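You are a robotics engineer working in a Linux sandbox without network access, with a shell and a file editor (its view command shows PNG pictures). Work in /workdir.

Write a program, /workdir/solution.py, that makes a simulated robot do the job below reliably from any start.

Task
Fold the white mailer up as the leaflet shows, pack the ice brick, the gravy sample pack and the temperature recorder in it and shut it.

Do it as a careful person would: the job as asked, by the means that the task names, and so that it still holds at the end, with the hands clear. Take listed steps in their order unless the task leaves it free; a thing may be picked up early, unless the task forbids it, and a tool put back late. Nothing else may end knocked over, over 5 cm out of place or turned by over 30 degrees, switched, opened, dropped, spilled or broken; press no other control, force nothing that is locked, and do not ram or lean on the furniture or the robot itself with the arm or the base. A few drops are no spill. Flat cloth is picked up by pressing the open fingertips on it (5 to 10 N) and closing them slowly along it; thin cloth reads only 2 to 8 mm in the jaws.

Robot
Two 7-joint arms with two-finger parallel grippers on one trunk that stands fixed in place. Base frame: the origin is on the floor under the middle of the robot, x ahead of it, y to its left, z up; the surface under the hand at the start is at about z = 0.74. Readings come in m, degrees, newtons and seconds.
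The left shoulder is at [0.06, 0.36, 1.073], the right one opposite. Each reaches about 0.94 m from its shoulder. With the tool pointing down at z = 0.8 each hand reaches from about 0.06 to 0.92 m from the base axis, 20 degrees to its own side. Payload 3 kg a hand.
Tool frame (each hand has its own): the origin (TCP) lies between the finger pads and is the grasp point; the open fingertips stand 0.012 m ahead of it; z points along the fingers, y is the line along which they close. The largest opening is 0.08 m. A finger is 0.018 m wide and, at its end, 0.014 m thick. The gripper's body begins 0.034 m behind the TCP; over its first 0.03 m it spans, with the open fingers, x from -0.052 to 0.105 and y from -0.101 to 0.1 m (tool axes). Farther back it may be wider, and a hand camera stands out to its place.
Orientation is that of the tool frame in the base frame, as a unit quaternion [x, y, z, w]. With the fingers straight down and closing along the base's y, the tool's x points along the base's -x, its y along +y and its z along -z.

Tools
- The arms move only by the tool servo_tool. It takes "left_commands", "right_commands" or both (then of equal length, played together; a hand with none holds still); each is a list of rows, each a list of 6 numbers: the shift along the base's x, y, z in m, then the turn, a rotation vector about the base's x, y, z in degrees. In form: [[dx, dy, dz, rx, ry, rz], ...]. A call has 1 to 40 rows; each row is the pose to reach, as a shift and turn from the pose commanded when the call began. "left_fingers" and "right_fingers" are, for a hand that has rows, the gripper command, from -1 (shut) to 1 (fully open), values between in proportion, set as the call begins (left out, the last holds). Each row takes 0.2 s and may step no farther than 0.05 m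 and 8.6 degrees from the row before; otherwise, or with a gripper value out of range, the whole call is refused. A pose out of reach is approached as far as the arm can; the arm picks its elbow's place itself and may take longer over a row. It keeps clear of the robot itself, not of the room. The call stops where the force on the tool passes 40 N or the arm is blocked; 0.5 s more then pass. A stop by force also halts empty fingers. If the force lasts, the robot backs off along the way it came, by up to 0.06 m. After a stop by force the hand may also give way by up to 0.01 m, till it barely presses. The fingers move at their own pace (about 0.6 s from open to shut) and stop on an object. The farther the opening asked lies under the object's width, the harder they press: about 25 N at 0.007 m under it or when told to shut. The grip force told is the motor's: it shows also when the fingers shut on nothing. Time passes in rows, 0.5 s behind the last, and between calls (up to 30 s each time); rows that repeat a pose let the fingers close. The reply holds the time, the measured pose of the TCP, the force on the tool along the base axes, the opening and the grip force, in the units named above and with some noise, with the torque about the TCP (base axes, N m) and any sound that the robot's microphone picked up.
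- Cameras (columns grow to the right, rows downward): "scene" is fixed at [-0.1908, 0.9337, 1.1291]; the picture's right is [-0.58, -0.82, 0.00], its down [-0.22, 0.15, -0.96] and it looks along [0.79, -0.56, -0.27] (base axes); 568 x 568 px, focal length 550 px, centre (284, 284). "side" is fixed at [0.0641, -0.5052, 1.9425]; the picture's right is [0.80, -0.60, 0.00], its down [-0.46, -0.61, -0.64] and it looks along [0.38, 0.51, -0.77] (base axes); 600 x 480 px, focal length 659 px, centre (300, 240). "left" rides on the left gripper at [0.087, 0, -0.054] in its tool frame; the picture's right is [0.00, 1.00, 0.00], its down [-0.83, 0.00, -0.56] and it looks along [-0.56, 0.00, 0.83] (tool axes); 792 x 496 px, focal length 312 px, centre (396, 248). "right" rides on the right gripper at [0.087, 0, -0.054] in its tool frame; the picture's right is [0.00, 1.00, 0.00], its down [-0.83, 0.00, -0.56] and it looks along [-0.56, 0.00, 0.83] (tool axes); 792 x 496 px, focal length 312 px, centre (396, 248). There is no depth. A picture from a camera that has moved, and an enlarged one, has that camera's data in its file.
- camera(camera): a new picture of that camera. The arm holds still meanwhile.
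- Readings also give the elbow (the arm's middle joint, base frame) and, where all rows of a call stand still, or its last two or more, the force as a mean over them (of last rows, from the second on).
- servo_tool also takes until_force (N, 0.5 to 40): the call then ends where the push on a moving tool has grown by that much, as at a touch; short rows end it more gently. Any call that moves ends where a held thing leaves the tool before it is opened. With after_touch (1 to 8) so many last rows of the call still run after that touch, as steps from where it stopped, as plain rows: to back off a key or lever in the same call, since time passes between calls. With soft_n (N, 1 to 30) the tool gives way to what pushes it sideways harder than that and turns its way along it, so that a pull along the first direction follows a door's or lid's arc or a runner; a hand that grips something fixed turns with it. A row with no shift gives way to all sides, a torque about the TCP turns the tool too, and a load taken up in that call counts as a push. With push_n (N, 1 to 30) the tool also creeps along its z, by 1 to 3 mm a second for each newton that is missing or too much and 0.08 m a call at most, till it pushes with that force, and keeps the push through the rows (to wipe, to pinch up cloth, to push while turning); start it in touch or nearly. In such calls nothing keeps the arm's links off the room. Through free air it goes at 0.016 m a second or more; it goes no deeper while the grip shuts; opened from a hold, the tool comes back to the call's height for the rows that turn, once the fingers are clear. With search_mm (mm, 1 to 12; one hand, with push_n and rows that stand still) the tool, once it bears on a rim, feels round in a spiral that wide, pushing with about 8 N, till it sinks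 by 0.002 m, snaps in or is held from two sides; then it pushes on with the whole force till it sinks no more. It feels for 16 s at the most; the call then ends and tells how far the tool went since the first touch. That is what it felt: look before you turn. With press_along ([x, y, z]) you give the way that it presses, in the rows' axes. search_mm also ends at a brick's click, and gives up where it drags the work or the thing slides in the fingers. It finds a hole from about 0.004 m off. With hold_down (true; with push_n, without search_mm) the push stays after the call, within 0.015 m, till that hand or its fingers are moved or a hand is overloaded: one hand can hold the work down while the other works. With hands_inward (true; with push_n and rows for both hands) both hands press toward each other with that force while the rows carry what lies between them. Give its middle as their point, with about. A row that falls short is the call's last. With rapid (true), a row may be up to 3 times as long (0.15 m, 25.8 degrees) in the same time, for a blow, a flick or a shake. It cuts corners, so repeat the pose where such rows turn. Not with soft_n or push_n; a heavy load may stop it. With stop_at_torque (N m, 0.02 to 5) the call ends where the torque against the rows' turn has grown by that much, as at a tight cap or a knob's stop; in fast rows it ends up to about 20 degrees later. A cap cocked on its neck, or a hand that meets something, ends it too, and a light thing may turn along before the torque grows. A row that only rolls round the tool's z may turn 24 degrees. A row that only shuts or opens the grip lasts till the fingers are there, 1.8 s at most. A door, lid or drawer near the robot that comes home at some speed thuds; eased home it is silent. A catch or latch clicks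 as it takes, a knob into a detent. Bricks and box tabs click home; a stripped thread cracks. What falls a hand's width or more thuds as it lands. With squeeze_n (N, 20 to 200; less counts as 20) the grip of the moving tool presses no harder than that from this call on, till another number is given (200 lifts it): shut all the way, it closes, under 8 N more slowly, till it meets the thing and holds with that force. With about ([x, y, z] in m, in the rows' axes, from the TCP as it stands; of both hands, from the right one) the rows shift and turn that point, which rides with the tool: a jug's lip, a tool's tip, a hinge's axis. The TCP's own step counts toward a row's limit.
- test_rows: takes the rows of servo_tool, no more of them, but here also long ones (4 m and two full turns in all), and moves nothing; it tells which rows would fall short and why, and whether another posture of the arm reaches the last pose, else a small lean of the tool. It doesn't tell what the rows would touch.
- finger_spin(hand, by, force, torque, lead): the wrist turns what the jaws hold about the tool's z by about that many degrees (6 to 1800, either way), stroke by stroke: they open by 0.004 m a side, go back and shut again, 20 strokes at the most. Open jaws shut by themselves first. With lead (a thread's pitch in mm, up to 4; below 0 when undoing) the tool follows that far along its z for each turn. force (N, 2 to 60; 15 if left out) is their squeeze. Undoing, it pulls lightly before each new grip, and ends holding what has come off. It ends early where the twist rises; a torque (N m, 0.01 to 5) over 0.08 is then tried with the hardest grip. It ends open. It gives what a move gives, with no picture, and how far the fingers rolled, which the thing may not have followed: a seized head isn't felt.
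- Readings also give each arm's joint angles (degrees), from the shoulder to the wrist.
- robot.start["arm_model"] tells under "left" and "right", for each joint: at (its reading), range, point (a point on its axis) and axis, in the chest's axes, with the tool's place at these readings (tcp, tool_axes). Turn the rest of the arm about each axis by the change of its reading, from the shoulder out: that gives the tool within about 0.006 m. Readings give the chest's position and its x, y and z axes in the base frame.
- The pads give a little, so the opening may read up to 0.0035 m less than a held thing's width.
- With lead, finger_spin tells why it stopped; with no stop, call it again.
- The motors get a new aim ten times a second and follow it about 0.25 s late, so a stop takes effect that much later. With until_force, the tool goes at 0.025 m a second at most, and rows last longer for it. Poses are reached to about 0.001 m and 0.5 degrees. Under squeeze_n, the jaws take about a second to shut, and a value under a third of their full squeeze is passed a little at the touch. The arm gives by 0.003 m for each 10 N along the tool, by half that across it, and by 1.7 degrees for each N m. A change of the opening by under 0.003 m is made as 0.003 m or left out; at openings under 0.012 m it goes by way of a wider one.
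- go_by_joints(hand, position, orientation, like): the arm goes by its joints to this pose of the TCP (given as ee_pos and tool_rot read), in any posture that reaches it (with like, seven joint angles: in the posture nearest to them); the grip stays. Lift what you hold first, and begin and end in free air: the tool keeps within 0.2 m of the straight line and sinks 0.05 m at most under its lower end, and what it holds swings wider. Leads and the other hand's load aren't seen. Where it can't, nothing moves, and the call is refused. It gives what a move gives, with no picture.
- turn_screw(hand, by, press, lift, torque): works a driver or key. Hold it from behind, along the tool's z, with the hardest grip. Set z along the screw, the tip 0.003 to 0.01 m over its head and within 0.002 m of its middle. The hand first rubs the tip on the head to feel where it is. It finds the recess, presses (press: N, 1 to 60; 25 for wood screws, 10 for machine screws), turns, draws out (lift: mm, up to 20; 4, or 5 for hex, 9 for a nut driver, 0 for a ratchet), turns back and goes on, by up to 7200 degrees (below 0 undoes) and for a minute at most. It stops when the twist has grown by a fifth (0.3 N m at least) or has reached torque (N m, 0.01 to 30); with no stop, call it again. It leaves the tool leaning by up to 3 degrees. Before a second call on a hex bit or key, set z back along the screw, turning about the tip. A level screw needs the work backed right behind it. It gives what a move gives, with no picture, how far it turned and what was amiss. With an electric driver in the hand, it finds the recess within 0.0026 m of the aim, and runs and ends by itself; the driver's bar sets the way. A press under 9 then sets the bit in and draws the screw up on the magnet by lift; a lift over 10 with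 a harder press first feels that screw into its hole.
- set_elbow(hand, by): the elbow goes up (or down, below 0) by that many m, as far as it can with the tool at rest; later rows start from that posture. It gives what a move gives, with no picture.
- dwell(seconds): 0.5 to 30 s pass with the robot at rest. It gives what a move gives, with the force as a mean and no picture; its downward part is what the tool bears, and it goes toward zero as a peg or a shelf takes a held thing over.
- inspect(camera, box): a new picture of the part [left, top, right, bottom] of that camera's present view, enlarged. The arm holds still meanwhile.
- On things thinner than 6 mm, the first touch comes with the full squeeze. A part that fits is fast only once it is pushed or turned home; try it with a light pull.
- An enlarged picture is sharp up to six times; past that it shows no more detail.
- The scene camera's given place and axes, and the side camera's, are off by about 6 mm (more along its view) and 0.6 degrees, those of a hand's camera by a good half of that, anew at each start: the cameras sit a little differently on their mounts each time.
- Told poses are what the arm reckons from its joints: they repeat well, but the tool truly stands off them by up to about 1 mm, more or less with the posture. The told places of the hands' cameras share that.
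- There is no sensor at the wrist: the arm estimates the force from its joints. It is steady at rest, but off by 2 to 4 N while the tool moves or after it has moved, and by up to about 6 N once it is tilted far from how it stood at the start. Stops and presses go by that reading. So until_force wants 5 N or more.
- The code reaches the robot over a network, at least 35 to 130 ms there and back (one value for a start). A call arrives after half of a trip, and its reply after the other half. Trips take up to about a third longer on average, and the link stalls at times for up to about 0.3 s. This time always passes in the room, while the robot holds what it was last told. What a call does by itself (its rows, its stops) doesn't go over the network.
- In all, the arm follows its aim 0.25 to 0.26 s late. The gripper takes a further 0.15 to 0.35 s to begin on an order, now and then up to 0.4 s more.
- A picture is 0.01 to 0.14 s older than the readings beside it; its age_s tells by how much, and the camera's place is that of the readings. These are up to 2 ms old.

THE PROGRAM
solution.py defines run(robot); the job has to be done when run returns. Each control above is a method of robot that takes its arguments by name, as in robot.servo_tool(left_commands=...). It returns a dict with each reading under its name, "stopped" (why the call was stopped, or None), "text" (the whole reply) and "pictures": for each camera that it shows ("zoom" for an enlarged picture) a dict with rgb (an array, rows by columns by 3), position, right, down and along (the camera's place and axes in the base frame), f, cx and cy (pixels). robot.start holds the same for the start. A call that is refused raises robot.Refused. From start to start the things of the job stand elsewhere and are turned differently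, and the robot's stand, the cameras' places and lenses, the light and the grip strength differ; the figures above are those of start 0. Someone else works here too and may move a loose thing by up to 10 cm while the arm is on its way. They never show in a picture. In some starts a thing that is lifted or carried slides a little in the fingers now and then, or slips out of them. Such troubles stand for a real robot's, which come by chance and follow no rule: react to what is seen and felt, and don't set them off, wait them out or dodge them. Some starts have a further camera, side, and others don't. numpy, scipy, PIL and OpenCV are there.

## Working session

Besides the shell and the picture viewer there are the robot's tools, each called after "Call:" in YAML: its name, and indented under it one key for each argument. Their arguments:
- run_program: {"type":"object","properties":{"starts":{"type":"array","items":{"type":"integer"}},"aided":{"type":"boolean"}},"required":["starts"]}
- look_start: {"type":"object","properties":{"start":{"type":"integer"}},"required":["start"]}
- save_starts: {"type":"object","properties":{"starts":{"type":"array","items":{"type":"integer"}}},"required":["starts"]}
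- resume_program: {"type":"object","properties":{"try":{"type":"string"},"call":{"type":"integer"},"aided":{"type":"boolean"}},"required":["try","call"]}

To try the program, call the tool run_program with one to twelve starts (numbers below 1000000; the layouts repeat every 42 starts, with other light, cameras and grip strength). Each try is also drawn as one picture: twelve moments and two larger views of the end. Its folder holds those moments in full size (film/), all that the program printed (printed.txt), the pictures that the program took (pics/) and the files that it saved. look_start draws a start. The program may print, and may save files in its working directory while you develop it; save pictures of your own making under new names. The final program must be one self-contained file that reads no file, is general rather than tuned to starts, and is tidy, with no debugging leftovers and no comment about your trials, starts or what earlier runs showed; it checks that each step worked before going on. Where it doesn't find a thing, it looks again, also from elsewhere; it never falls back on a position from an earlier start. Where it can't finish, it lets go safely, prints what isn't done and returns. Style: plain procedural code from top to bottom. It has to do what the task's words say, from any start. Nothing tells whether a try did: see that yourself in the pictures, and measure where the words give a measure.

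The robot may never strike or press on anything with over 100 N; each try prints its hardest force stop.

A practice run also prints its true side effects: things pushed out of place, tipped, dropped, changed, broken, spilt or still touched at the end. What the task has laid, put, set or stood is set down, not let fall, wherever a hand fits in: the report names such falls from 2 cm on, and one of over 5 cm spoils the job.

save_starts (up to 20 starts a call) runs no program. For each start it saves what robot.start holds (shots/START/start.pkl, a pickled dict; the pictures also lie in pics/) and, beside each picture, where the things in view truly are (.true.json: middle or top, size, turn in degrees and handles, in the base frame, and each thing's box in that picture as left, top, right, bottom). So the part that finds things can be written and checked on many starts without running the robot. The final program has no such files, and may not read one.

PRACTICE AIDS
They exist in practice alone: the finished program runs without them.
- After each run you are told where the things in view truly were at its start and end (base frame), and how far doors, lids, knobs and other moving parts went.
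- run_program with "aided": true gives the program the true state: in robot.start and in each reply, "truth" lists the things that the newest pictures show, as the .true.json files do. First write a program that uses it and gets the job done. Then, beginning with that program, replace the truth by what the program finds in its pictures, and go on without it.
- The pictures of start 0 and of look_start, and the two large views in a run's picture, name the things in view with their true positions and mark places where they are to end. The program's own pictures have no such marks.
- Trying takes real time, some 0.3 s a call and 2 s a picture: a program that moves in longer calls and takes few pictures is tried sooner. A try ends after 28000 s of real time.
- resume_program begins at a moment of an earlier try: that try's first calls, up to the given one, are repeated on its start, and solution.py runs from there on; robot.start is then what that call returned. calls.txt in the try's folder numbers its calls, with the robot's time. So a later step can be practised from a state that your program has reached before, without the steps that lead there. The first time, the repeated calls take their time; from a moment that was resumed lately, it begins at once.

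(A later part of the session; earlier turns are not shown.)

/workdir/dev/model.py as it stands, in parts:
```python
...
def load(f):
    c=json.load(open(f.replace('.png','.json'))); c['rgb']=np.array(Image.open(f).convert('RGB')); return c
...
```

```bash
cd /workdir && cat dev/model.py dev/dry.py dev/mk.sh dev/show.sh dev/last.sh dev/ev.py dev/arm.py dev/kin.py dev/s_f.py dev/mont.py dev/rect0.py
```

```text
import numpy as np,cv2,json
from scipy.spatial.transform import Rotation as Rot
from PIL import Image
# panels in flat box coordinates (mm): parent, hinge point, hinge axis (positive = fold up/in), outline
def mir(P): return [(x,-y) for x,y in P][::-1]
def mx(P): return [(-x,y) for x,y in P][::-1]
EAR=[(62,95),(126,95),(124,125),(110,150),(66,150),(62,146)]
WING=[(131,87),(236,87),(216,147),(178,147),(155,129),(141,114),(133,100)]
PAN={'base':(None,None,None,[(-58.9,-98.3),(58.9,-98.3),(58.9,98.3),(-58.9,98.3)]),
 'F':('base',(-58.9,0),(0,1),[(-127.7,-95),(-58.9,-95),(-58.9,95),(-127.7,95)]),
 'B':('base',(58.9,0),(0,-1),[(58.9,-95),(127.9,-95),(127.9,95),(58.9,95)]),
 'lid':('B',(127.9,0),(0,-1),[(127.9,-87),(242.7,-87),(242.7,87),(127.9,87)]),
 'tuck':('lid',(242.7,0),(0,-1),[(242.7,-83.5),(288,-83.5),(300,-78),(305,-66),(305,66),(300,78),(288,83.5),(242.7,83.5)])}
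for s,k,m in (('L',1,lambda P:P),('R',-1,mir)):
    PAN[s+'o']=('base',(0,98.3*k),(k,0),m([(-60.5,98.3),(60.5,98.3),(60.5,167.3),(-60.5,167.3)]))
    PAN[s+'t']=(s+'o',(0,167.3*k),(k,0),m([(-56.5,167.3),(56.5,167.3),(56.5,173.8),(-56.5,173.8)]))
    PAN[s+'i']=(s+'t',(0,173.8*k),(k,0),m([(-56.5,173.8),(56.5,173.8),(54,242),(-54,242)]))
    PAN[s+'Be']=('B',(0,95*k),(k,0),m(EAR))
    PAN[s+'Fe']=('F',(0,95*k),(k,0),m(mx(EAR)))
    PAN[s+'w']=('lid',(0,87*k),(k,0),m(WING))
def frames(ang,C=(0,0,0),R0=None):
    T={'base':(np.eye(3) if R0 is None else R0.as_matrix(),np.array(C,float)+[0,0,0.0015])}
    for n,(par,p,a,_) in PAN.items():
        if par is None: continue
        Q=Rot.from_rotvec(np.array([*a,0.])*np.radians(ang.get(n,0))).as_matrix(); p=np.array([*p,0])/1000
        R,t=T[par]; T[n]=(R@Q,t+R@(p-Q@p))
    return T
def card(ang,C=(0,0,0),R0=None):
    T=frames(ang,C,R0)
    return {n:(np.c_[np.array(PAN[n][3])/1000,np.zeros(len(PAN[n][3]))]@T[n][0].T+T[n][1]) for n in PAN}
def boxp(x,y,z): return np.array([(a,b,c) for a in x for b in y for c in z])/1000
def hand(gap=0):
    g=gap*500
    P={'body':np.r_[boxp((-19,19),(-96,96),(-34,)),boxp((-21,21),(-101,101),(-42,)),boxp((-31,31),(-101,101),(-92,-100)),boxp((-25,25),(-90,90),(-112,))],
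       'cam':np.array([(87,0,-54)])/1000+boxp((-13,13),(-13,13),(-15,15))@Rot.from_euler('y',-34,degrees=True).as_matrix().T,
       'strut':np.r_[boxp((28,36),(-5,5),(-108,-98)),boxp((84,92),(-5,5),(-68,-58))],
       'aux':boxp((-52,-34),(-13,13),(-92,-55)),
       'wrist':np.array([(45*np.cos(a),45*np.sin(a),z) for a in np.arange(8)*np.pi/4 for z in(-112,-260)])/1000}
    for s in (1,-1):
        P[f'tip{s}']=boxp((-9,9),(s*g,s*(g+14)),(-6,12))
        P[f'fin{s}']=np.r_[boxp((-9,9),(s*(g+7),s*(g+14)),(-6,)),boxp((-10.5,10.5),(s*(g+13),s*(g+26)),(-26,-34))]
    return P
def load(f):
    c=json.load(open(f.replace('.png','.json'))); c['rgb']=np.array(Image.open(f).convert('RGB')); return c
def proj(c,P):
    d=P-np.array(c['position']); z=d@np.array(c['along'])
    return np.stack([c['cx']+c['f']*(d@np.array(c['right']))/z, c['cy']+c['f']*(d@np.array(c['down']))/z],-1)
def draw_hand(im,c,p,R,gap,col=(0,255,0)):
    for n,P in hand(gap).items():
        uv=proj(c,R.apply(P)+p)-0.5
        cv2.polylines(im,[(cv2.convexHull(uv.astype(np.float32))*16).astype(np.int32)],True,col,1,cv2.LINE_AA,4)
def draw_card(im,c,ang,C,R0,col=(255,0,0)):
    for n,P in card(ang,C,R0).items():
        cv2.polylines(im,[((proj(c,P)-0.5)*16).astype(np.int32)],True,col,1,cv2.LINE_AA,4)
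import numpy as np,sys,pickle,json,importlib.util
sys.path.insert(0,'/workdir/dev')
from kin import fk,ik
from arm import caps,segd,NAMES,frame
import model
from scipy.spatial.transform import Rotation as Rot
G=np.array([60,30,50,25,44,6,19,17,80,-83,80,-44,104,85,83,-76,-52,53,56.]); CFG={'left':(-1,-3),'right':(1,-3)}
def parts(gap,k=0):
    g=gap/2; I=np.eye(3); ry=lambda a:Rot.from_euler('y',a,degrees=True).as_matrix(); rx=lambda a:Rot.from_euler('x',a,degrees=True).as_matrix()
    P={'body':((0,0,-47),(21,101,13),I),'body2':((0,0,-83),(31,101,23),I),'aux':((-42,0,-62),(10,13,18),I),'cam':((87,0,-54),(13,13,15),ry(-34)),
       'strut':((60,0,-83),(34,5,5),ry(-35)),'wrist':((0,0,-180),(42,42,75),I)}
    if k: P['bulge']=((0,k*55,-140),(26,33,27),I)
    for s in(1,-1):
        P[f'tip{s}']=((0,s*(g+7),3),(9,7,9),I); P[f'fin{s}']=((0,s*(g+15),-20),(10,6,16),rx(22*s))
    return {k:(np.array(c,float),np.array(h,float),R) for k,(c,h,R) in P.items()}
def samples(P):
    o={}
    for k,(c,h,R) in P.items():
        ax=[np.linspace(-x,x,max(2,int(2*x/14)+1)) for x in h]
        o[k]=np.stack(np.meshgrid(*ax),-1).reshape(-1,3)@R.T+c
    return o
def sdf(P,pts):
    o={}
    for k,(c,h,R) in P.items():
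        d=np.abs((pts-c)@R)-h; o[k]=(np.linalg.norm(np.maximum(d,0),axis=1)+np.minimum(d.max(1),0)).min()
    return o
def handhand(a,b):
    best=(1e9,'')
    for (p1,R1,g1),(p2,R2,g2),sg in((a,b,1),(b,a,-1)):
        for k,s in samples(parts(g1,sg)).items():
            for k2,d in sdf(parts(g2,-sg),(s@R1.T+p1-p2)@R2).items():
                if d<best[0]: best=(d,k+'/'+k2)
    return best
def cardpts(ang,box):
    R0=Rot.from_euler('z',box[2],degrees=True); T=model.frames(ang,(box[0]/1000,box[1]/1000,.74),R0); o={}
    import cv2
    for n,(_,_,_,poly) in model.PAN.items():
        if n not in CP:
            poly=np.array(poly,float); e=[a+(b-a)*t for a,b in zip(poly,np.roll(poly,1,0)) for t in np.linspace(0,1,int(np.linalg.norm(a-b)/5)+2)]
            g=[(x,y) for x in np.arange(poly[:,0].min(),poly[:,0].max(),7) for y in np.arange(poly[:,1].min(),poly[:,1].max(),7) if cv2.pointPolygonTest(poly.astype(np.float32),(x,y),False)>0]
            CP[n]=np.c_[np.array(e+g),np.zeros(len(e)+len(g))]
        o[n]=CP[n]@T[n][0].T+T[n][1]*1000
    return o
CP={}
def handcard(hand,ang,box,lim=4,k=0):
    p,R,g=hand; P=parts(g,k); out=[]
    for n,pts in cardpts(ang,box).items():
        for k,d in sdf(P,(pts-p)@R).items():
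            if d-1.5<lim: out.append(f'{k}/{n}:{d-1.5:.0f}')
    return out
def armarm(ql,qr):
    m=segd(caps('left',ql,G,*CFG['left']),caps('right',qr,G,*CFG['right']))-G[:8,None]-G[None,:8]
    return m.min()-5,NAMES[m.argmin()//8]+'/'+NAMES[m.argmin()%8]
REP={}
class Refused(Exception): pass
class Dry:
    Refused=Refused
    def __init__(s,n):
        s.start=pickle.load(open(f'/workdir/shots/{n}/start.pkl','rb')); st=s.start
        s.q={h:np.array(st[h+'_joint angles']) for h in CFG}; s.p={h:np.array(st[h+'_ee_pos']) for h in CFG}; s.R={h:Rot.from_quat(st[h+'_tool_rot']) for h in CFG}; s.g={h:80 for h in CFG}
        T={}
        for c in('scene','side','left','right'):
            for t in json.load(open(f'/workdir/shots/{n}/pics/000_{c}.true.json'))['things']: T[t['name']]=t
        st['truth']=[t for t in T.values() if 'now' not in t]; s.n=0
    def rep(s):
        r={'text':'time_s','stopped':None,'pictures':s.start['pictures']}
        for h in CFG: r.update({h+'_ee_pos':s.p[h],h+'_tool_rot':s.R[h].as_quat(),h+'_contact_force':[0,0,0],h+'_finger_gap':s.g[h]/1000,h+'_joint angles':list(s.q[h]),h+'_wrist_torque':[0,0,0]})
        return r
    def camera(s,**k): return s.rep()
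    inspect=dwell=camera
    def hand(s,h): return (s.p[h]*1000,s.R[h].as_matrix(),s.g[h])
    def servo_tool(s,**k):
        s.n+=1; hs=[h for h in CFG if h+'_commands' in k]; p0=dict(s.p); R0=dict(s.R); W={}
        def note(key,v,t):
            if key not in W or v<W[key][0]: W[key]=(v,t)
        for h in CFG:
            if h+'_fingers' in k: s.g[h]=(k[h+'_fingers']+1)*40
        N=len(k[hs[0]+'_commands'])
        for i in range(N):
            for h in hs:
                r=k[h+'_commands'][i]; s.p[h]=p0[h]+r[:3]; s.R[h]=Rot.from_rotvec(r[3:],degrees=True)*R0[h]
            if i%3 and i<N-1: continue
            for h in hs:
                s.q[h],e=ik(h,s.p[h],s.R[h],s.q[h],iters=30)
                if e>1e-3: note(h+' reach',-e*1000,f'row {i} {s.q[h].round()}')
                if abs(s.q[h][5])<20: note(h+' j6',abs(s.q[h][5]),f'row {i} {s.q[h].round()}')
                p,R,g=s.hand(h)
                for n,pts in samples(parts(g)).items():
                    z=(pts@R.T+p)[:,2].min()-740
                    if z<8 and not n.startswith('tip'): note(h+' table',z,n)
            d,t=armarm(s.q['left'],s.q['right'])
            if d<12: note('arm',d,t+f' row {i}/{N}')
            if np.linalg.norm(s.p['left']-s.p['right'])<.27:
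                d,t=handhand(s.hand('left'),s.hand('right'))
                if d<12: note('hand',d,t+f' row {i}/{N}')
        if W:
            f=sys._getframe()
            while f.f_code.co_name!='run' and not f.f_code.co_name.startswith(('step','fold_','do_')): f=f.f_back
            D=REP.setdefault(f.f_lineno,{})
            for a,b in W.items():
                if a not in D or b[0]<D[a][0]: D[a]=b
        return s.rep()
if __name__=='__main__':
    import os
    sp=importlib.util.spec_from_file_location('sol','/workdir/solution.py'); m=importlib.util.module_from_spec(sp); sp.loader.exec_module(m)
    os.chdir('/tmp'); r=Dry(int(sys.argv[1])); m.S.dry=True
    def chk(tag,**ang):
        m.S.A.update(ang)
        if tag=='q': print(armarm(r.q['left'],r.q['right']),r.q['left'].round(),r.q['right'].round(),frame('left',r.q['left'])[2].round(),frame('right',r.q['right'])[2].round(),file=sys.__stdout__); return
        for h in CFG:
            o=handcard(r.hand(h),{k:v for k,v in m.S.A.items()},m.S.box,k=1 if h=='left' else -1)
            o=[x for x in o if not (x.startswith(('tip','fin')) and '/F:' in x and r.g[h]<1)]
            if o: print('  chk',tag,h,' '.join(o),file=sys.__stdout__)
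    m.chk=chk
    m.run(r)
    src=open('/workdir/solution.py').read().split('\n')
    for l,W in REP.items(): print('!!',src[l-1].strip()[:50],{a:(round(b[0]),b[1]) for a,b in W.items()},file=sys.__stdout__)
    print('dry done',r.n,'calls',file=sys.__stdout__)
#!/bin/bash
# usage: dev/mk.sh [dry-start] < body ; builds solution.py from lib + body
cd /workdir; cat > dev/body.py; cat dev/lib.py dev/body.py > solution.py
[ -n "$1" ] && python3 dev/dry.py $1
#!/bin/bash
cd /workdir; d=$(ls -d runs/*|tail -1); echo $d; cat $d/log.txt | sed -E "s/ (${1:-xx})=-?[0-9]+//g; s/ tilt0//"; tail -1 $d/calls.txt
#!/bin/bash
# montage of the zoom pictures of the last run -> pics/a.png ; usage: last.sh cols width [count]
cd /workdir; d=$(ls -d runs/*|tail -1); python3 dev/mont.py pics/a.png $1 $2 $(ls $d/pics/*_zoom.png | tail -${3:-6})
import sys; sys.path.insert(0,'/workdir/dev')
import numpy as np
from lib import *
from kin import fk,ik,AM
from dry import armarm,handhand,handcard
Q0={'left':np.array([-25,10,0,125,0,35,-70.]),'right':np.array([25,10,0,125,0,35,70.])}
def solve(h,q,q0=None):
    p=q[:3]/1000; R=rotation(q)
    if q0 is None:
        q0=Q0[h].copy(); v=q.copy(); v[3]=yaw_mid(h,q[:2]); v[4:]=0; v[2]=max(v[2],900)
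        q0[0]=np.degrees(np.arctan2(q[1]-(360 if h=='left' else -360),q[0]-60)); q0[6]=0
        for t in (0,.35,.7): w=v+(q-v)*t; q0,e=ik(h,w[:3]/1000,rotation(w),q0,iters=15)
    j,e=ik(h,p,R,q0,iters=30); rg=np.array(AM[h]['range'])
    m=np.minimum(j-rg[:,0],rg[:,1]-j); m[3]=min(m[3],j[3]-35)
    return j,(m.min() if e<1e-3 else -50-e*1000),m.argmin()
def pair(L,R,gl=40,gr=40,hh=False):
    """L,R: lists of poses (or one); returns worst joint margins and clearance"""
    L=np.atleast_2d(L);R=np.atleast_2d(R); jl=jr=None; out=[1e9,1e9,1e9]; w=['','','']
    for i in range(max(len(L),len(R))):
        if i<len(L): jl,ml,kl=solve('left',L[i],jl)
        if i<len(R): jr,mr,kr=solve('right',R[i],jr)
        d,t=armarm(jl,jr)
        if hh:
            a,b=L[min(i,len(L)-1)],R[min(i,len(R)-1)]
            d2,t2=handhand((a[:3],rotation(a).as_matrix(),gl),(b[:3],rotation(b).as_matrix(),gr))
            if d2<d: d,t=d2,t2
        for k,(v,s) in enumerate(((ml,f'j{kl+1}'),(mr,f'j{kr+1}'),(d,t))):
            if v<out[k]: out[k]=v; w[k]=s
    return out,w
def fmt(r): return ' '.join(f'{v:.0f}{s}' for v,s in zip(*r))
if __name__=='__main__': print(AM['left']['range'])
import numpy as np,sys
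sys.path.insert(0,'/workdir/dev')
from kin import fk,ik
def segd(A,B):
    # A (n,2,3), B (m,2,3) -> (n,m) distances
    p=A[:,None,0];d1=A[:,None,1]-p;q=B[None,:,0];d2=B[None,:,1]-q;r=p-q
    a=(d1*d1).sum(-1)+1e-9;e=(d2*d2).sum(-1)+1e-9;f=(d2*r).sum(-1);c=(d1*r).sum(-1);b=(d1*d2).sum(-1)
    s=np.clip((b*f-c*e)/(a*e-b*b+1e-9),0,1);t=np.clip((b*s+f)/e,0,1);s=np.clip((b*t-c)/a,0,1);t=np.clip((b*s+f)/e,0,1)
    return np.linalg.norm(r+d1*s[...,None]-d2*t[...,None],axis=-1)
def frame(h,q):
    x,M,P,A=fk(h,q,True); x=x*1000;P=P*1000
    n=np.cross(A[4],A[5]); t=np.linalg.solve(np.c_[A[4],-A[5],n],P[5]-P[4]); W=P[4]+t[0]*A[4]
    z=M[:,2]; O=x+z*((W-x)@z); z5=A[4]*np.sign(A[4]@(W-P[3]))
    x6=(O-W)/np.linalg.norm(O-W); y=np.cross(z,x6)
    return x,M,W,O,z5,y
NAMES=['fore','bar','j6','l6','l7','pilot','handU','handL']
G0=np.array([60,30,50,45,45,25,35,22, 80,-40,80,-50,70,72,80,-75,-50,70,45.])
def caps(h,q,g=G0,sg=1,ps=1,fr=None):
    x,M,W,O,z5,y=fr or frame(h,q); z=M[:,2]; y=y*sg
    pd=M[:,0]*np.cos(np.radians(g[18]*ps))+M[:,1]*np.sin(np.radians(g[18]*ps))
    return np.array([[W-z5*310,W-z5*210],[W+y*g[8]-z5*40,W+y*g[8]*.8-z5*200],[W+y*g[9],W+y*g[10]],[W,O],[O+z*g[11],O+z*g[12]],
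      [O+z*82,O+z*82+pd*g[17]],[x+z*g[15]-M[:,1]*g[13],x+z*g[15]+M[:,1]*g[13]],[x+z*g[16]-M[:,1]*g[14],x+z*g[16]+M[:,1]*g[14]]])
if __name__=='__main__':
    import pickle
    from scipy.optimize import least_squares
    D=pickle.load(open('/workdir/runs/027_start13/meet.pkl','rb'))
    D=[d for d in D if 'passed its limit' not in d['text']]; print(len(D))
    FR=[{h:frame(h,d[h+'_joint angles']) for h in('left','right')} for d in D]
    print(np.linalg.norm(FR[0]['left'][3]-FR[0]['left'][0]),np.linalg.norm(FR[0]['left'][3]-FR[0]['left'][2]))
    def res(g,cfg,full=False):
        o=[segd(caps('left',0,g,cfg[0],cfg[2],f['left']),caps('right',0,g,cfg[1],cfg[3],f['right']))-g[:8,None]-g[None,:8] for f in FR]
        return o if full else np.r_[[m.min()-5 for m in o],(g-G0)*0.08]
    best=[]
    import itertools
    for cfg in itertools.product((1,-1),(1,-1),(1,-1,3,-3),(1,-1,3,-3)):
        if abs(cfg[2])!=abs(cfg[3]): continue
        r=least_squares(res,G0,args=(cfg,),loss='soft_l1',f_scale=3,max_nfev=12); best.append((r.cost,cfg,r.x))
    best.sort(key=lambda b:b[0])
    for b in best[:4]: print(round(b[0]),b[1],b[2].round())
    c,cfg,g=best[0]
    print([(round(m.min()),NAMES[m.argmin()//8],NAMES[m.argmin()%8]) for m in res(g,cfg,True)])
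import numpy as np,pickle
from scipy.spatial.transform import Rotation as Rot
from scipy.optimize import least_squares
st=pickle.load(open('/workdir/shots/0/start.pkl','rb'))
AM=st['arm_model']; CH=np.array([0,0,1.073])
def rod(a,t):
    K=np.array([[0,-a[2],a[1]],[a[2],0,-a[0]],[-a[1],a[0],0]]); return np.eye(3)+np.sin(t)*K+(1-np.cos(t))*K@K
def fk(h,q,full=False):
    m=AM[h]; R=np.eye(3); t=np.zeros(3); P=[];A=[]
    for i in range(7):
        a=np.array(m['axis'][i]); a=a/np.linalg.norm(a); p=np.array(m['point'][i])
        P.append(R@p+t+CH); A.append(R@a)
        Q=rod(a,np.radians(q[i]-m['at'][i])); t=t+R@(p-Q@p); R=R@Q
    out=(R@np.array(m['tcp'])+t+CH, R@np.array(m['tool_axes']).T)
    return out+(np.array(P),np.array(A)) if full else out
def ik(h,p,R,q0=None,margin=3,iters=150):
    m=AM[h]; rg=np.array(m['range']); q=np.array(m['at'] if q0 is None else q0,float)
    Rm=R.as_matrix()
    for it in range(iters):
        x,M,P,A=fk(h,q,True)
        e=np.r_[p-x,0.3*Rot.from_matrix(Rm@M.T).as_rotvec()]
        if np.linalg.norm(e)<2e-4: break
        J=np.r_[np.cross(A,x-P).T,0.3*A.T]
        free=np.ones(7,bool)
        for _ in range(3):
            Jf=J*free
            dq=np.degrees(Jf.T@np.linalg.solve(Jf@Jf.T+1e-4*np.eye(6),e))
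            hit=((q+dq<rg[:,0]+margin)|(q+dq>rg[:,1]-margin))&free&((q<=rg[:,0]+margin+1e-6)|(q>=rg[:,1]-margin-1e-6))
            if not hit.any(): break
            free&=~hit
        dq*=min(1,10/np.abs(dq).max())
        q=np.clip(q+dq,rg[:,0]+margin,rg[:,1]-margin)
    return q,np.linalg.norm(e)
if __name__=='__main__':
    print(fk('left',[-12.9, 24.0, -5.1, 148.0, 13.9, 8.6, -121.5]),fk('right',[37.7, 52.5, 17.4, 90.0, -20.9, 40.8, -25.4]))
    DOWN=Rot.from_quat([0,1,0,0])
    for h in('left','right'):
      for p in ([0.5,0.1,0.76],[0.5,0.25,0.76],[0.5,-0.05,0.76]):
        q,e=ik(h,np.array(p),DOWN); print(h,p,q.round(),round(e,4))
import sys,json,itertools; sys.path.insert(0,'/workdir/dev')
from ev import *
from multiprocessing import Pool
def starts():
    for i in range(20):
        for c in('scene','left'):
            t=[t for t in json.load(open(f'/workdir/shots/{i}/pics/000_{c}.true.json'))['things'] if t['name']=='white mailer']
            if t: yield i,V(t[0]['centre'][0]*1000,t[0]['centre'][1]*1000,wrap(t[0]['yaw']+90)); break
def worker(h,y,cam):
    at=(-9 if cam==180 else 9,0,12.6)
    return [P(h,-128,y,0,cam,0,180,at),P(h,-112,y,32,cam,12,180,at),P(h,-60,y,57,cam,25,180,at),P(h,-40,y,55,cam,30,180,at)]
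def job(a):
    i,S.box=a; out=[]
    for w in HANDS:
        o=other(w); W=worker(w,0,180); J=[]; j=None; mw=1e9; j6=1e9
        for q in W: j,m,k=solve(w,q,j); J.append(j); mw=min(mw,m); j6=min(j6,j[5])
        if mw<0: out.append(f'{w[0]} unreach'); continue
        best=[]
        for X,cam,lean in itertools.product((30,95,180),(0,90,-90),(0,20)):
            q=stand(o,X,0,3,cam,lean,0,80); jh,mh,_=solve(o,q)
            d=min(armarm(*((a,jh) if w=='left' else (jh,a)))[0] for a in J)
            if mh>3 and jh[5]>10: best.append((round(min(d,30)-X*.05),X,cam,lean,round(d),round(mh),round(jh[5])))
        best.sort(reverse=True); out.append(f'{w[0]} m{mw:.0f} j6 {j6:.0f} '+' '.join(str(b[1:]).replace(' ','') for b in best[:2]))
    return f'{i} {S.box.round()} '+' | '.join(out)
if __name__=='__main__':
    for r in Pool(2).map(job,sorted(starts(),key=lambda a:a[1][2])): print(r)
import sys
from PIL import Image
def mont(files,out,cols=2,w=None):
    ims=[Image.open(f).convert('RGB') for f in files]
    if w: ims=[i.resize((w,int(i.height*w/i.width)),Image.LANCZOS) for i in ims]
    W=max(i.width for i in ims);H=max(i.height for i in ims)
    rows=(len(ims)+cols-1)//cols
    M=Image.new('RGB',(W*cols,H*rows))
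    for k,i in enumerate(ims): M.paste(i,((k%cols)*W,(k//cols)*H))
    M.save(out)
if __name__=='__main__':
    mont(sys.argv[4:],sys.argv[1],int(sys.argv[2]),int(sys.argv[3]) or None)
import json,numpy as np,cv2
from PIL import Image
def load(f):
    c=json.load(open(f.replace('.png','.json'))); c['rgb']=np.array(Image.open(f).convert('RGB')); return c
def proj(c,P):
    d=P-np.array(c['position']); z=d@np.array(c['along'])
    return np.stack([c['cx']+c['f']*(d@np.array(c['right']))/z, c['cy']+c['f']*(d@np.array(c['down']))/z],-1)
if __name__=='__main__':
    res=0.0004
    X,Y=np.meshgrid(np.arange(-0.14,0.32,res),np.arange(-0.02,0.26,res))
    P=np.stack([X+0.456,Y+0.2487,0*X+0.7416],-1)
    out=np.zeros(X.shape+(3,),np.uint8)
    for f in ['000_left','002_left','004_zoom','006_zoom']:
        c=load(f'runs/003_start0/pics/{f}.png'); uv=proj(c,P).astype(np.float32)-0.5
        im=cv2.remap(c['rgb'],uv[...,0],uv[...,1],cv2.INTER_CUBIC)
        ok=(uv[...,0]>2)&(uv[...,0]<789)&(uv[...,1]>2)&(uv[...,1]<493)
        if f!='000_left': ok&=X<0.14
        out[ok]=im[ok]
    for x in range(-140,320,20):
        u=int(round((x/1000+0.14)/res)); cv2.line(out,(u,0),(u,out.shape[0]),(0,0,255),1); cv2.putText(out,str(x),(u+2,12),0,0.4,(255,0,0),1)
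    for y in range(0,260,20):
        u=int(round((y/1000+0.02)/res)); cv2.line(out,(0,u),(out.shape[1],u),(0,0,255),1); cv2.putText(out,str(y),(2,u-2),0,0.4,(0,0,0),1)
    Image.fromarray(out).save('pics/a.png')
```

```bash
cd /workdir && ls runs | tail -30; for r in 045 051 060 062 063 064 066 070 071; do echo "=== $r"; d=$(ls -d runs/${r}_*); tail -n +$(grep -n "^def run" $d/solution.py | tail -1 | cut -d: -f1) $d/solution.py; done; cat shots/3/pics/*right.true.json | head -c 2500
```

```text
042_start3
043_start3
044_start3
045_start3
046_start3
047_start3
048_start3
049_start3
050_start3
051_start3
052_start3
053_start3
054_start3
055_start3
056_start3
057_start3
058_start3
059_start3
060_start3
061_start3
062_start3
063_start3
064_start3
065_start3
066_start3
067_start3
068_start3
069_start3
070_start3
071_start3
=== 045
def run(robot):
    begin(robot); L,R=HANDS; park(L,R)
    zoom('side',0,0,0,220)
    press(L,25,8,0,lean=20,n=29,pre=7)
    raise_flap(R,'F',(-58.9,0),180,68.8,110,gap=40,wait=6)
    unpress(L); park(L)
    if not S.dry and S.A['F']<50: return
    a=65; Y=-60
    G=lambda p,f,r=52,**k: grip_pose(R,p,f,Y,r,**k)
    go(R,up(R,40),gap=50); go(R,G(0,a,100),step=25); go(R,G(0,a),step=8); chk('pre',F=a); go(R,S.pose[R],gap=0,hold=5); truth('pinch',hands=[R])
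    go(R,[G(0,x) for x in np.linspace(a,85,5)])
    carry(R,lambda z:G(0,85,dz=z),(500,5,72)); zoom('side',0,0,0,220); print(st(R))
    press(L,222,35,0,lean=15,n=28,gap=60,pre=4)
    f=lambda p: np.interp(p,[0,30,60,90,110],[85,75,45,12,3])
    H=lambda p: G(p,f(p),push=min(1.5,p/10))
    for p in (30,60,85,110):
        go(R,[H(x) for x in np.linspace(p-25,p,6)],step=12,hold=2); truth(p,hands=[L,R])
    dwell(8); zoom('scene',60,0,60,250); zoom('side',0,0,0,220)
    go(R,[H(x) for x in np.linspace(105,65,9)],step=15); truth('back',hands=[L,R])
    unpress(L); park(L)
    go(R,[G(x,f(x)) for x in np.linspace(60,0,13)],step=15); truth('down',hands=[R])
    go(R,[G(0,x) for x in np.linspace(85,55,5)]); go(R,S.pose[R],gap=50,hold=3); go(R,G(0,55,100),step=15); zoom('side',0,0,0,220)
    press(R,0,-205,-90,lean=10,n=26,pre=2,toward=0)
    C=lambda a: corner(L,(58.9,-10),0,55,a,lean=max(10,min(47,138-a)))
    q=C(62); go(L,[q+V(*(120*cs(S.box[2])),200,0,0,0),q+V(*(120*cs(S.box[2])),10,0,0,0),q],gap=0); chk('pre',B=62,F=50)
    for a in (80,100,120,140,160):
        go(L,[C(x) for x in np.linspace(a-16,a,5)],step=8,hold=2); truth(a,hands=[R,L]); chk(a,B=a)
    dwell(15); zoom('scene',0,0,60,250); zoom('side',0,0,0,220)
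    go(L,[C(x) for x in np.linspace(155,80,16)],step=15,hold=2); truth('rest',hands=[R])
=== 051
def run(robot):
    begin(robot); L,R=HANDS
    a=62 if S.dry else S.A['F']; G=lambda *a,**k: Gp(L,*a,**k)
    go(R,up(R,60),gap=80); go(R,AWAY[R])
    q=G(0,a,100); go(L,[up(L,100),q+V(0,0,30,0,0,0),q],gap=50); go(L,G(0,a),step=8); go(L,S.pose[L],gap=0,hold=5); truth('pinch',hands=[L])
    go(L,[G(0,x) for x in np.linspace(a,88,4)])
    fold_back_wall()
    if S.dry: S.A.update(F=88,B=72)
    carry(L,lambda z:G(0,89,dz=z*.6+.7),(530,110,0)); zoom('side',0,0,40,160)
    q=place(aim(-90,75,-90),-70,-230,60,(0,0,TIP))
    go(R,[V(520,-300,TABLE+250,0,30,0),q+V(0,0,100,0,0,0),q],gap=0)
    fold_ear(R,'F'); fold_ear(R,'B'); zoom('side',0,0,40,160); truth('end','scene')
=== 060
def run(robot):
    begin(robot); L,R=HANDS
    S.box=V(520,160,-50); S.frozen=True
    if S.dry: go(R,stand(R,225,0,40,-50,22,-50,80)); go(L,Gp(L,65,50))
    else: S.pose[L]=Gp(L,65,np.interp(65,[60,75],[55,38]),push=1.8); print(st(L))
    go(R,[shift(R,80,-60,40)])
    push_back_wall(148)
=== 062
def run(robot):
    begin(robot); L,R=HANDS; S.frozen=True; S.box=V(531,112,0)
    nudge(R); roll_side(R)
=== 063
def run(robot):
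    begin(robot); L,R=HANDS; S.frozen=True; S.box=V(531,112,0)
    roll_side(R)
=== 064
def run(robot):
    begin(robot); L,R=HANDS; S.frozen=True; S.box=V(531,113,0)
    hand_over(R); go(L,AWAY[L])
    carry(R,lambda z:Gp(R,0,88,dz=z*.6+.7),(545,-30,0)); zoom('side',0,0,40,200,'carried')
    do_side(L)
=== 066
def run(robot):
    begin(robot); L,R=HANDS; S.frozen=True; S.box=V(545,-30,0)
    q=P(L,-5,94,45,180); go(L,q,gap=40,step=20); go(L,q+V(0,0,-14,0,0,0),step=2,hold=5); truth('press',L,hands=[L]); go(L,[up(L,90),AWAY[L]])
    carry(R,lambda z:Gp(R,0,88,dz=z*.6+.7),(545,80,0)); go(R,S.pose[R],gap=40,hold=4); go(R,[up(R,70),shift(R,0,-150,100)])
    S.frozen=False; truth('free','side'); S.frozen=True
    pack('temperature recorder' if 0 else 'ice brick',28,3); pack('gravy sample pack',-28,3); pack('temperature recorder',0,20)
    go(R,AWAY[R]); zoom('side',0,0,40,200,'packed')
=== 070
def run(robot):
    begin(robot); L,R=HANDS; S.frozen=True; S.strict=True; S.box=V(551,79,-1); S.A.update(F=89,B=89.4,Lo=90,Lt=90,Li=90,Ro=90,Rt=90,Ri=90,LFe=90,LBe=90,RFe=90,RBe=90)
    hold_side(L)
    fold_tuck(R,top=98); truth('',R,hands=[L,R])
    fold_wing(R)
    let_go(L); go(R,[shift(R,-60,-40,40),P(R,-60,-190,130,180)]); hold_side(R)
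    fold_wing(L)
    go(L,[shift(L,0,60,60),V(300,450,TABLE+420,0,0,0)]); let_go(R); truth('free',R)
    close_lid(R)
    go(R,[up(R,60),AWAY[R]]); zoom('scene',0,0,40,120,'end')
=== 071
def run(robot):
    begin(robot); L,R=HANDS; S.frozen=True; S.strict=True; S.box=V(552,77,-1); S.A.update(F=89,B=90,Lo=90,Lt=90,Li=90,Ro=90,Rt=90,Ri=90,LFe=90,LBe=90,RFe=90,RBe=90,Lw=92,Rw=92,tuck=56,lid=0)
    if S.dry: move(**AWAY); hold_side(R); go(L,place(aim(90,82,90),40,190,135,(0,0,TIP)))
    backstop(L); let_go(R); truth('free',R)
    close_lid(R,t_in=113)
    go(R,[up(R,60),AWAY[R]]); go(L,[shift(L,20,0),shift(L,20,80,30)]); zoom('scene',0,0,40,120,'end')
{"time_s": 0.0, "things": [{"name": "white mailer", "centre": [0.541, 0.143, 0.741], "size": [0.196, 0.118, 0.003], "yaw": -26.0, "tilt": 0, "foot_top_z": [0.74, 0.743], "box": [661, 0, 792, 172]}, {"name": "ice brick", "centre": [0.419, -0.265, 0.748], "size": [0.109, 0.052, 0.017], "yaw": 35.0, "tilt": 0, "foot_top_z": [0.74, 0.757]}, {"name": "white mailer inside", "top": [0.543, 0.146, 0.743], "size": [0.152, 0.091], "yaw": -26.0}, {"name": "gravy sample pack", "centre": [0.68, -0.27, 0.748], "size": [0.085, 0.052, 0.017], "yaw": -150.0, "tilt": 0, "foot_top_z": [0.74, 0.757], "box": [343, 152, 415, 232]}, {"name": "temperature recorder", "centre": [0.562, -0.197, 0.748], "size": [0.072, 0.036, 0.016], "yaw": 64.0, "tilt": 0, "foot_top_z": [0.74, 0.756], "box": [410, 52, 486, 119]}, {"name": "white mailer right back ear", "centre": [0.691, 0.173, 0.741], "handles": [[0.707, 0.161, 0.741]], "moves": "turns", "axis": [-0.43, -0.9, 0.0], "pivot": [0.668, 0.186, 0.741], "now": 0.0, "shut_open": [90.0, 0.0], "box": [695, 170, 768, 222]}, {"name": "white mailer back wall", "centre": [0.582, 0.227, 0.741], "moves": "turns", "axis":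 [0.9, -0.43, 0.0], "pivot": [0.567, 0.196, 0.741], "now": -0.0, "shut_open": [90.0, 0.0], "box": [734, 118, 792, 193]}, {"name": "white mailer right lid wing", "centre": [0.723, 0.261, 0.741], "handles": [[0.752, 0.26, 0.741]], "moves": "turns", "axis": [-0.43, -0.9, 0.0], "pivot": [0.699, 0.27, 0.741], "now": 0.0, "shut_open": [90.0, 0.0], "box": [751, 188, 792, 248]}, {"name": "white mailer right outer wall", "centre": [0.661, 0.085, 0.741], "moves": "turns", "axis": [-0.43, -0.9, 0.0], "pivot": [0.63, 0.1, 0.741], "now": -0.0, "shut_open": [90.0, 0.0], "box": [612, 127, 731, 218]}, {"name": "white mailer lid", "centre": [0.622, 0.31, 0.741], "moves": "turns", "axis": [0.9, -0.43, 0.0], "pivot": [0.597, 0.258, 0.741], "now": -0.0, "shut_open": [90.0, 0.0], "box": [776, 174, 792, 197]}, {"name": "white mailer right wall top", "centre": [0.695, 0.069, 0.741], "moves": "turns", "axis": [-0.43, -0.9, 0.0], "pivot": [0.692, 0.07, 0.741], "now": 0.0, "shut_open": [90.0, 0.0], "box": [611, 182, 678, 220]}, {"name": "white mailer right inner wall", "centre": [0.729, 0.052, 0.741], "handles": [[0.752, 0.041, 0.741]], "moves": "turns", "axis": [-0.43, -0.9, 0.0], "pivot": [0.698, 0.067, 0.741], "now": 0.0, "shut_open": [90.0, 0.0], "box": [574, 186, 674, 257]}, {"name": "white mailer right front ear", "centre": [0.61, 0.007, 0.741], "handl
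```

```bash
cd /workdir && for r in 045 051 060 061 062 063 064 065 066 070 071; do echo "=== $r"; d=$(ls -d runs/${r}_*); ls $d/pics | wc -l; tail -1 $d/calls.txt; done; tail -n +$(grep -n "^def run" runs/061_start3/solution.py | tail -1 | cut -d: -f1) runs/061_start3/solution.py; ls runs/071_start3 runs/071_start3/pics; ls shots/3/pics; cat shots/3/pics/000_left.json
```

```text
=== 045
18
54 133.1 s servo_tool
=== 051
14
62 198.1 s camera
=== 060
14
72 194.4 s inspect
=== 061
14
105 284.7 s camera
=== 062
38
143 333.9 s camera
=== 063
34
136 326.8 s camera
=== 064
34
199 451.4 s camera
=== 065
30
241 541.8 s inspect
=== 066
30
246 539.3 s inspect
=== 070
58
321 736.1 s inspect
=== 071
30
325 737.1 s inspect
def run(robot):
    begin(robot); L,R=HANDS
    if S.dry: S.box=V(522,137,-66); S.A.update(B=91,F=60,RBe=-24); go(L,stand(L,0,205,130,90,15,90,80)); go(R,Bp(75,40,70))
    go(R,[up(R,100),AWAY[R]])
    repinch(L)
    carry(L,lambda z:Gp(L,0,88,dz=z*.6+.7),(530,110,0)); S.frozen=True; S.A['F']=88; zoom('side',0,0,40,200,'carried')
    hold=Gp(L,0,88,dz=.7)
    go(R,[place(aim(-90,74,-90),0,-260,160,(0,0,TIP)),place(aim(-90,74,-90),0,-220,60,(0,0,TIP))])
    swing_ear(R,'B'); swing_ear(R,'F'); set_ears(R)
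    go(R,[shift(R,0,-60,90),place(aim(0,38,-90),-5,-262,100,(0,-40,TIP))],gap=80)
    raise_side(R,hold)
runs/071_start3:
calls.txt
film
film.png
joints.txt
log.txt
pics
printed.txt
solution.py

runs/071_start3/pics:
349_left.json
349_left.png
350_scene.json
350_scene.png
351_side.json
351_side.png
356_right.json
356_right.png
359_zoom.json
359_zoom.png
361_zoom.json
361_zoom.png
363_zoom.json
363_zoom.png
365_zoom.json
365_zoom.png
367_zoom.json
367_zoom.png
369_zoom.json
369_zoom.png
371_right.json
371_right.png
373_zoom.json
373_zoom.png
377_right.json
377_right.png
379_right.json
379_right.png
382_zoom.json
382_zoom.png
000_left.json
000_left.png
000_left.true.json
000_right.json
000_right.png
000_right.true.json
000_scene.json
000_scene.png
000_scene.true.json
000_side.json
000_side.png
000_side.true.json
{"position": [0.558, 0.1905, 1.0707], "right": [-0.0019, 1.0, 0.0005], "down": [0.8256, 0.0013, 0.5643], "along": [0.5643, 0.0015, -0.8256], "f": 311.7, "cx": 396.0, "cy": 248.0, "age_s": 0.033}
```

```bash
cd /workdir && python3 dev/mont.py pics/a.png 3 520 shots/3/pics/000_left.png shots/7/pics/000_left.png shots/14/pics/000_left.png shots/3/pics/000_right.png shots/7/pics/000_right.png shots/14/pics/000_right.png $(ls runs/071_start3/pics/*_right.png | tail -3) && python3 - <<'E'
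import json
import numpy as np
for i in range(20):
    T={}
    for c in('scene','side','left','right'):
        try:
            for t in json.load(open(f'/workdir/shots/{i}/pics/000_{c}.true.json'))['things']: T[t['name']]=t
        except FileNotFoundError: pass
    o=f'{i:2d}'
    for n,t in T.items():
        if 'now' not in t and 'centre' in t: o+=f" | {n[:8]} {t['centre'][0]*1000:.0f},{t['centre'][1]*1000:.0f},{(t['yaw']+(90 if n=='white mailer' else 0)+180)%360-180:.0f}"
    print(o)
E
```

```text
 0 | white ma 456,249,0 | ice bric 724,-153,23 | gravy sa 674,-15,-146 | temperat 450,-114,-122
 1 | white ma 435,200,-12 | ice bric 402,-209,-109 | gravy sa 566,-284,21 | temperat 577,-107,-46
 2 | white ma 548,176,-32 | ice bric 575,-138,76 | gravy sa 445,-204,70 | temperat 670,-254,-46
 3 | white ma 541,143,64 | ice bric 419,-265,35 | gravy sa 680,-270,-150 | temperat 562,-197,64
 4 | white ma 382,284,18 | ice bric 665,-132,112 | gravy sa 471,-58,14 | temperat 328,-91,66
 5 | white ma 470,168,11 | ice bric 391,-245,51 | gravy sa 512,-143,165 | temperat 649,-168,138
 6 | white ma 548,261,-40 | ice bric 489,-2,37 | gravy sa 466,-153,33 | temperat 707,-80,12
 7 | white ma 543,179,-98 | ice bric 464,-238,-20 | gravy sa 641,-199,37 | temperat 754,-30,-61
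 8 | white ma 508,188,28 | ice bric 442,-203,-98 | gravy sa 568,-113,99 | temperat 416,-53,66
 9 | white ma 588,178,-47 | ice bric 463,-301,-46 | gravy sa 546,-176,0 | temperat 638,-132,-98
10 | white ma 626,175,38 | ice bric 560,-26,167 | gravy sa 547,-136,18 | temperat 837,-57,33
11 | white ma 537,253,-6 | ice bric 465,-156,-47 | gravy sa 397,34,104 | temperat 639,-116,-93
12 | white ma 608,291,71 | ice bric 527,-123,42 | gravy sa 632,64,117 | temperat 743,52,27
13 | white ma 509,205,-1 | ice bric 441,-219,154 | gravy sa 604,-243,106 | temperat 697,-28,-155
14 | white ma 574,244,109 | ice bric 367,-27,-167 | gravy sa 491,4,164 | temperat 655,25,20
15 | white ma 535,204,-12 | ice bric 819,-145,-64 | gravy sa 634,-209,-178 | temperat 493,-128,-150
16 | white ma 473,165,-23 | ice bric 360,-176,-118 | gravy sa 526,-186,18 | temperat 501,-56,27
17 | white ma 561,145,-10 | ice bric 391,-159,107 | gravy sa 539,-188,69 | temperat 700,-154,-15
18 | white ma 480,222,16 | ice bric 464,-100,-51 | gravy sa 716,-84,43 | temperat 583,-294,127
19 | white ma 529,244,-23 | ice bric 462,-179,-150 | gravy sa 595,-152,-38 | temperat 778,-71,-161
```

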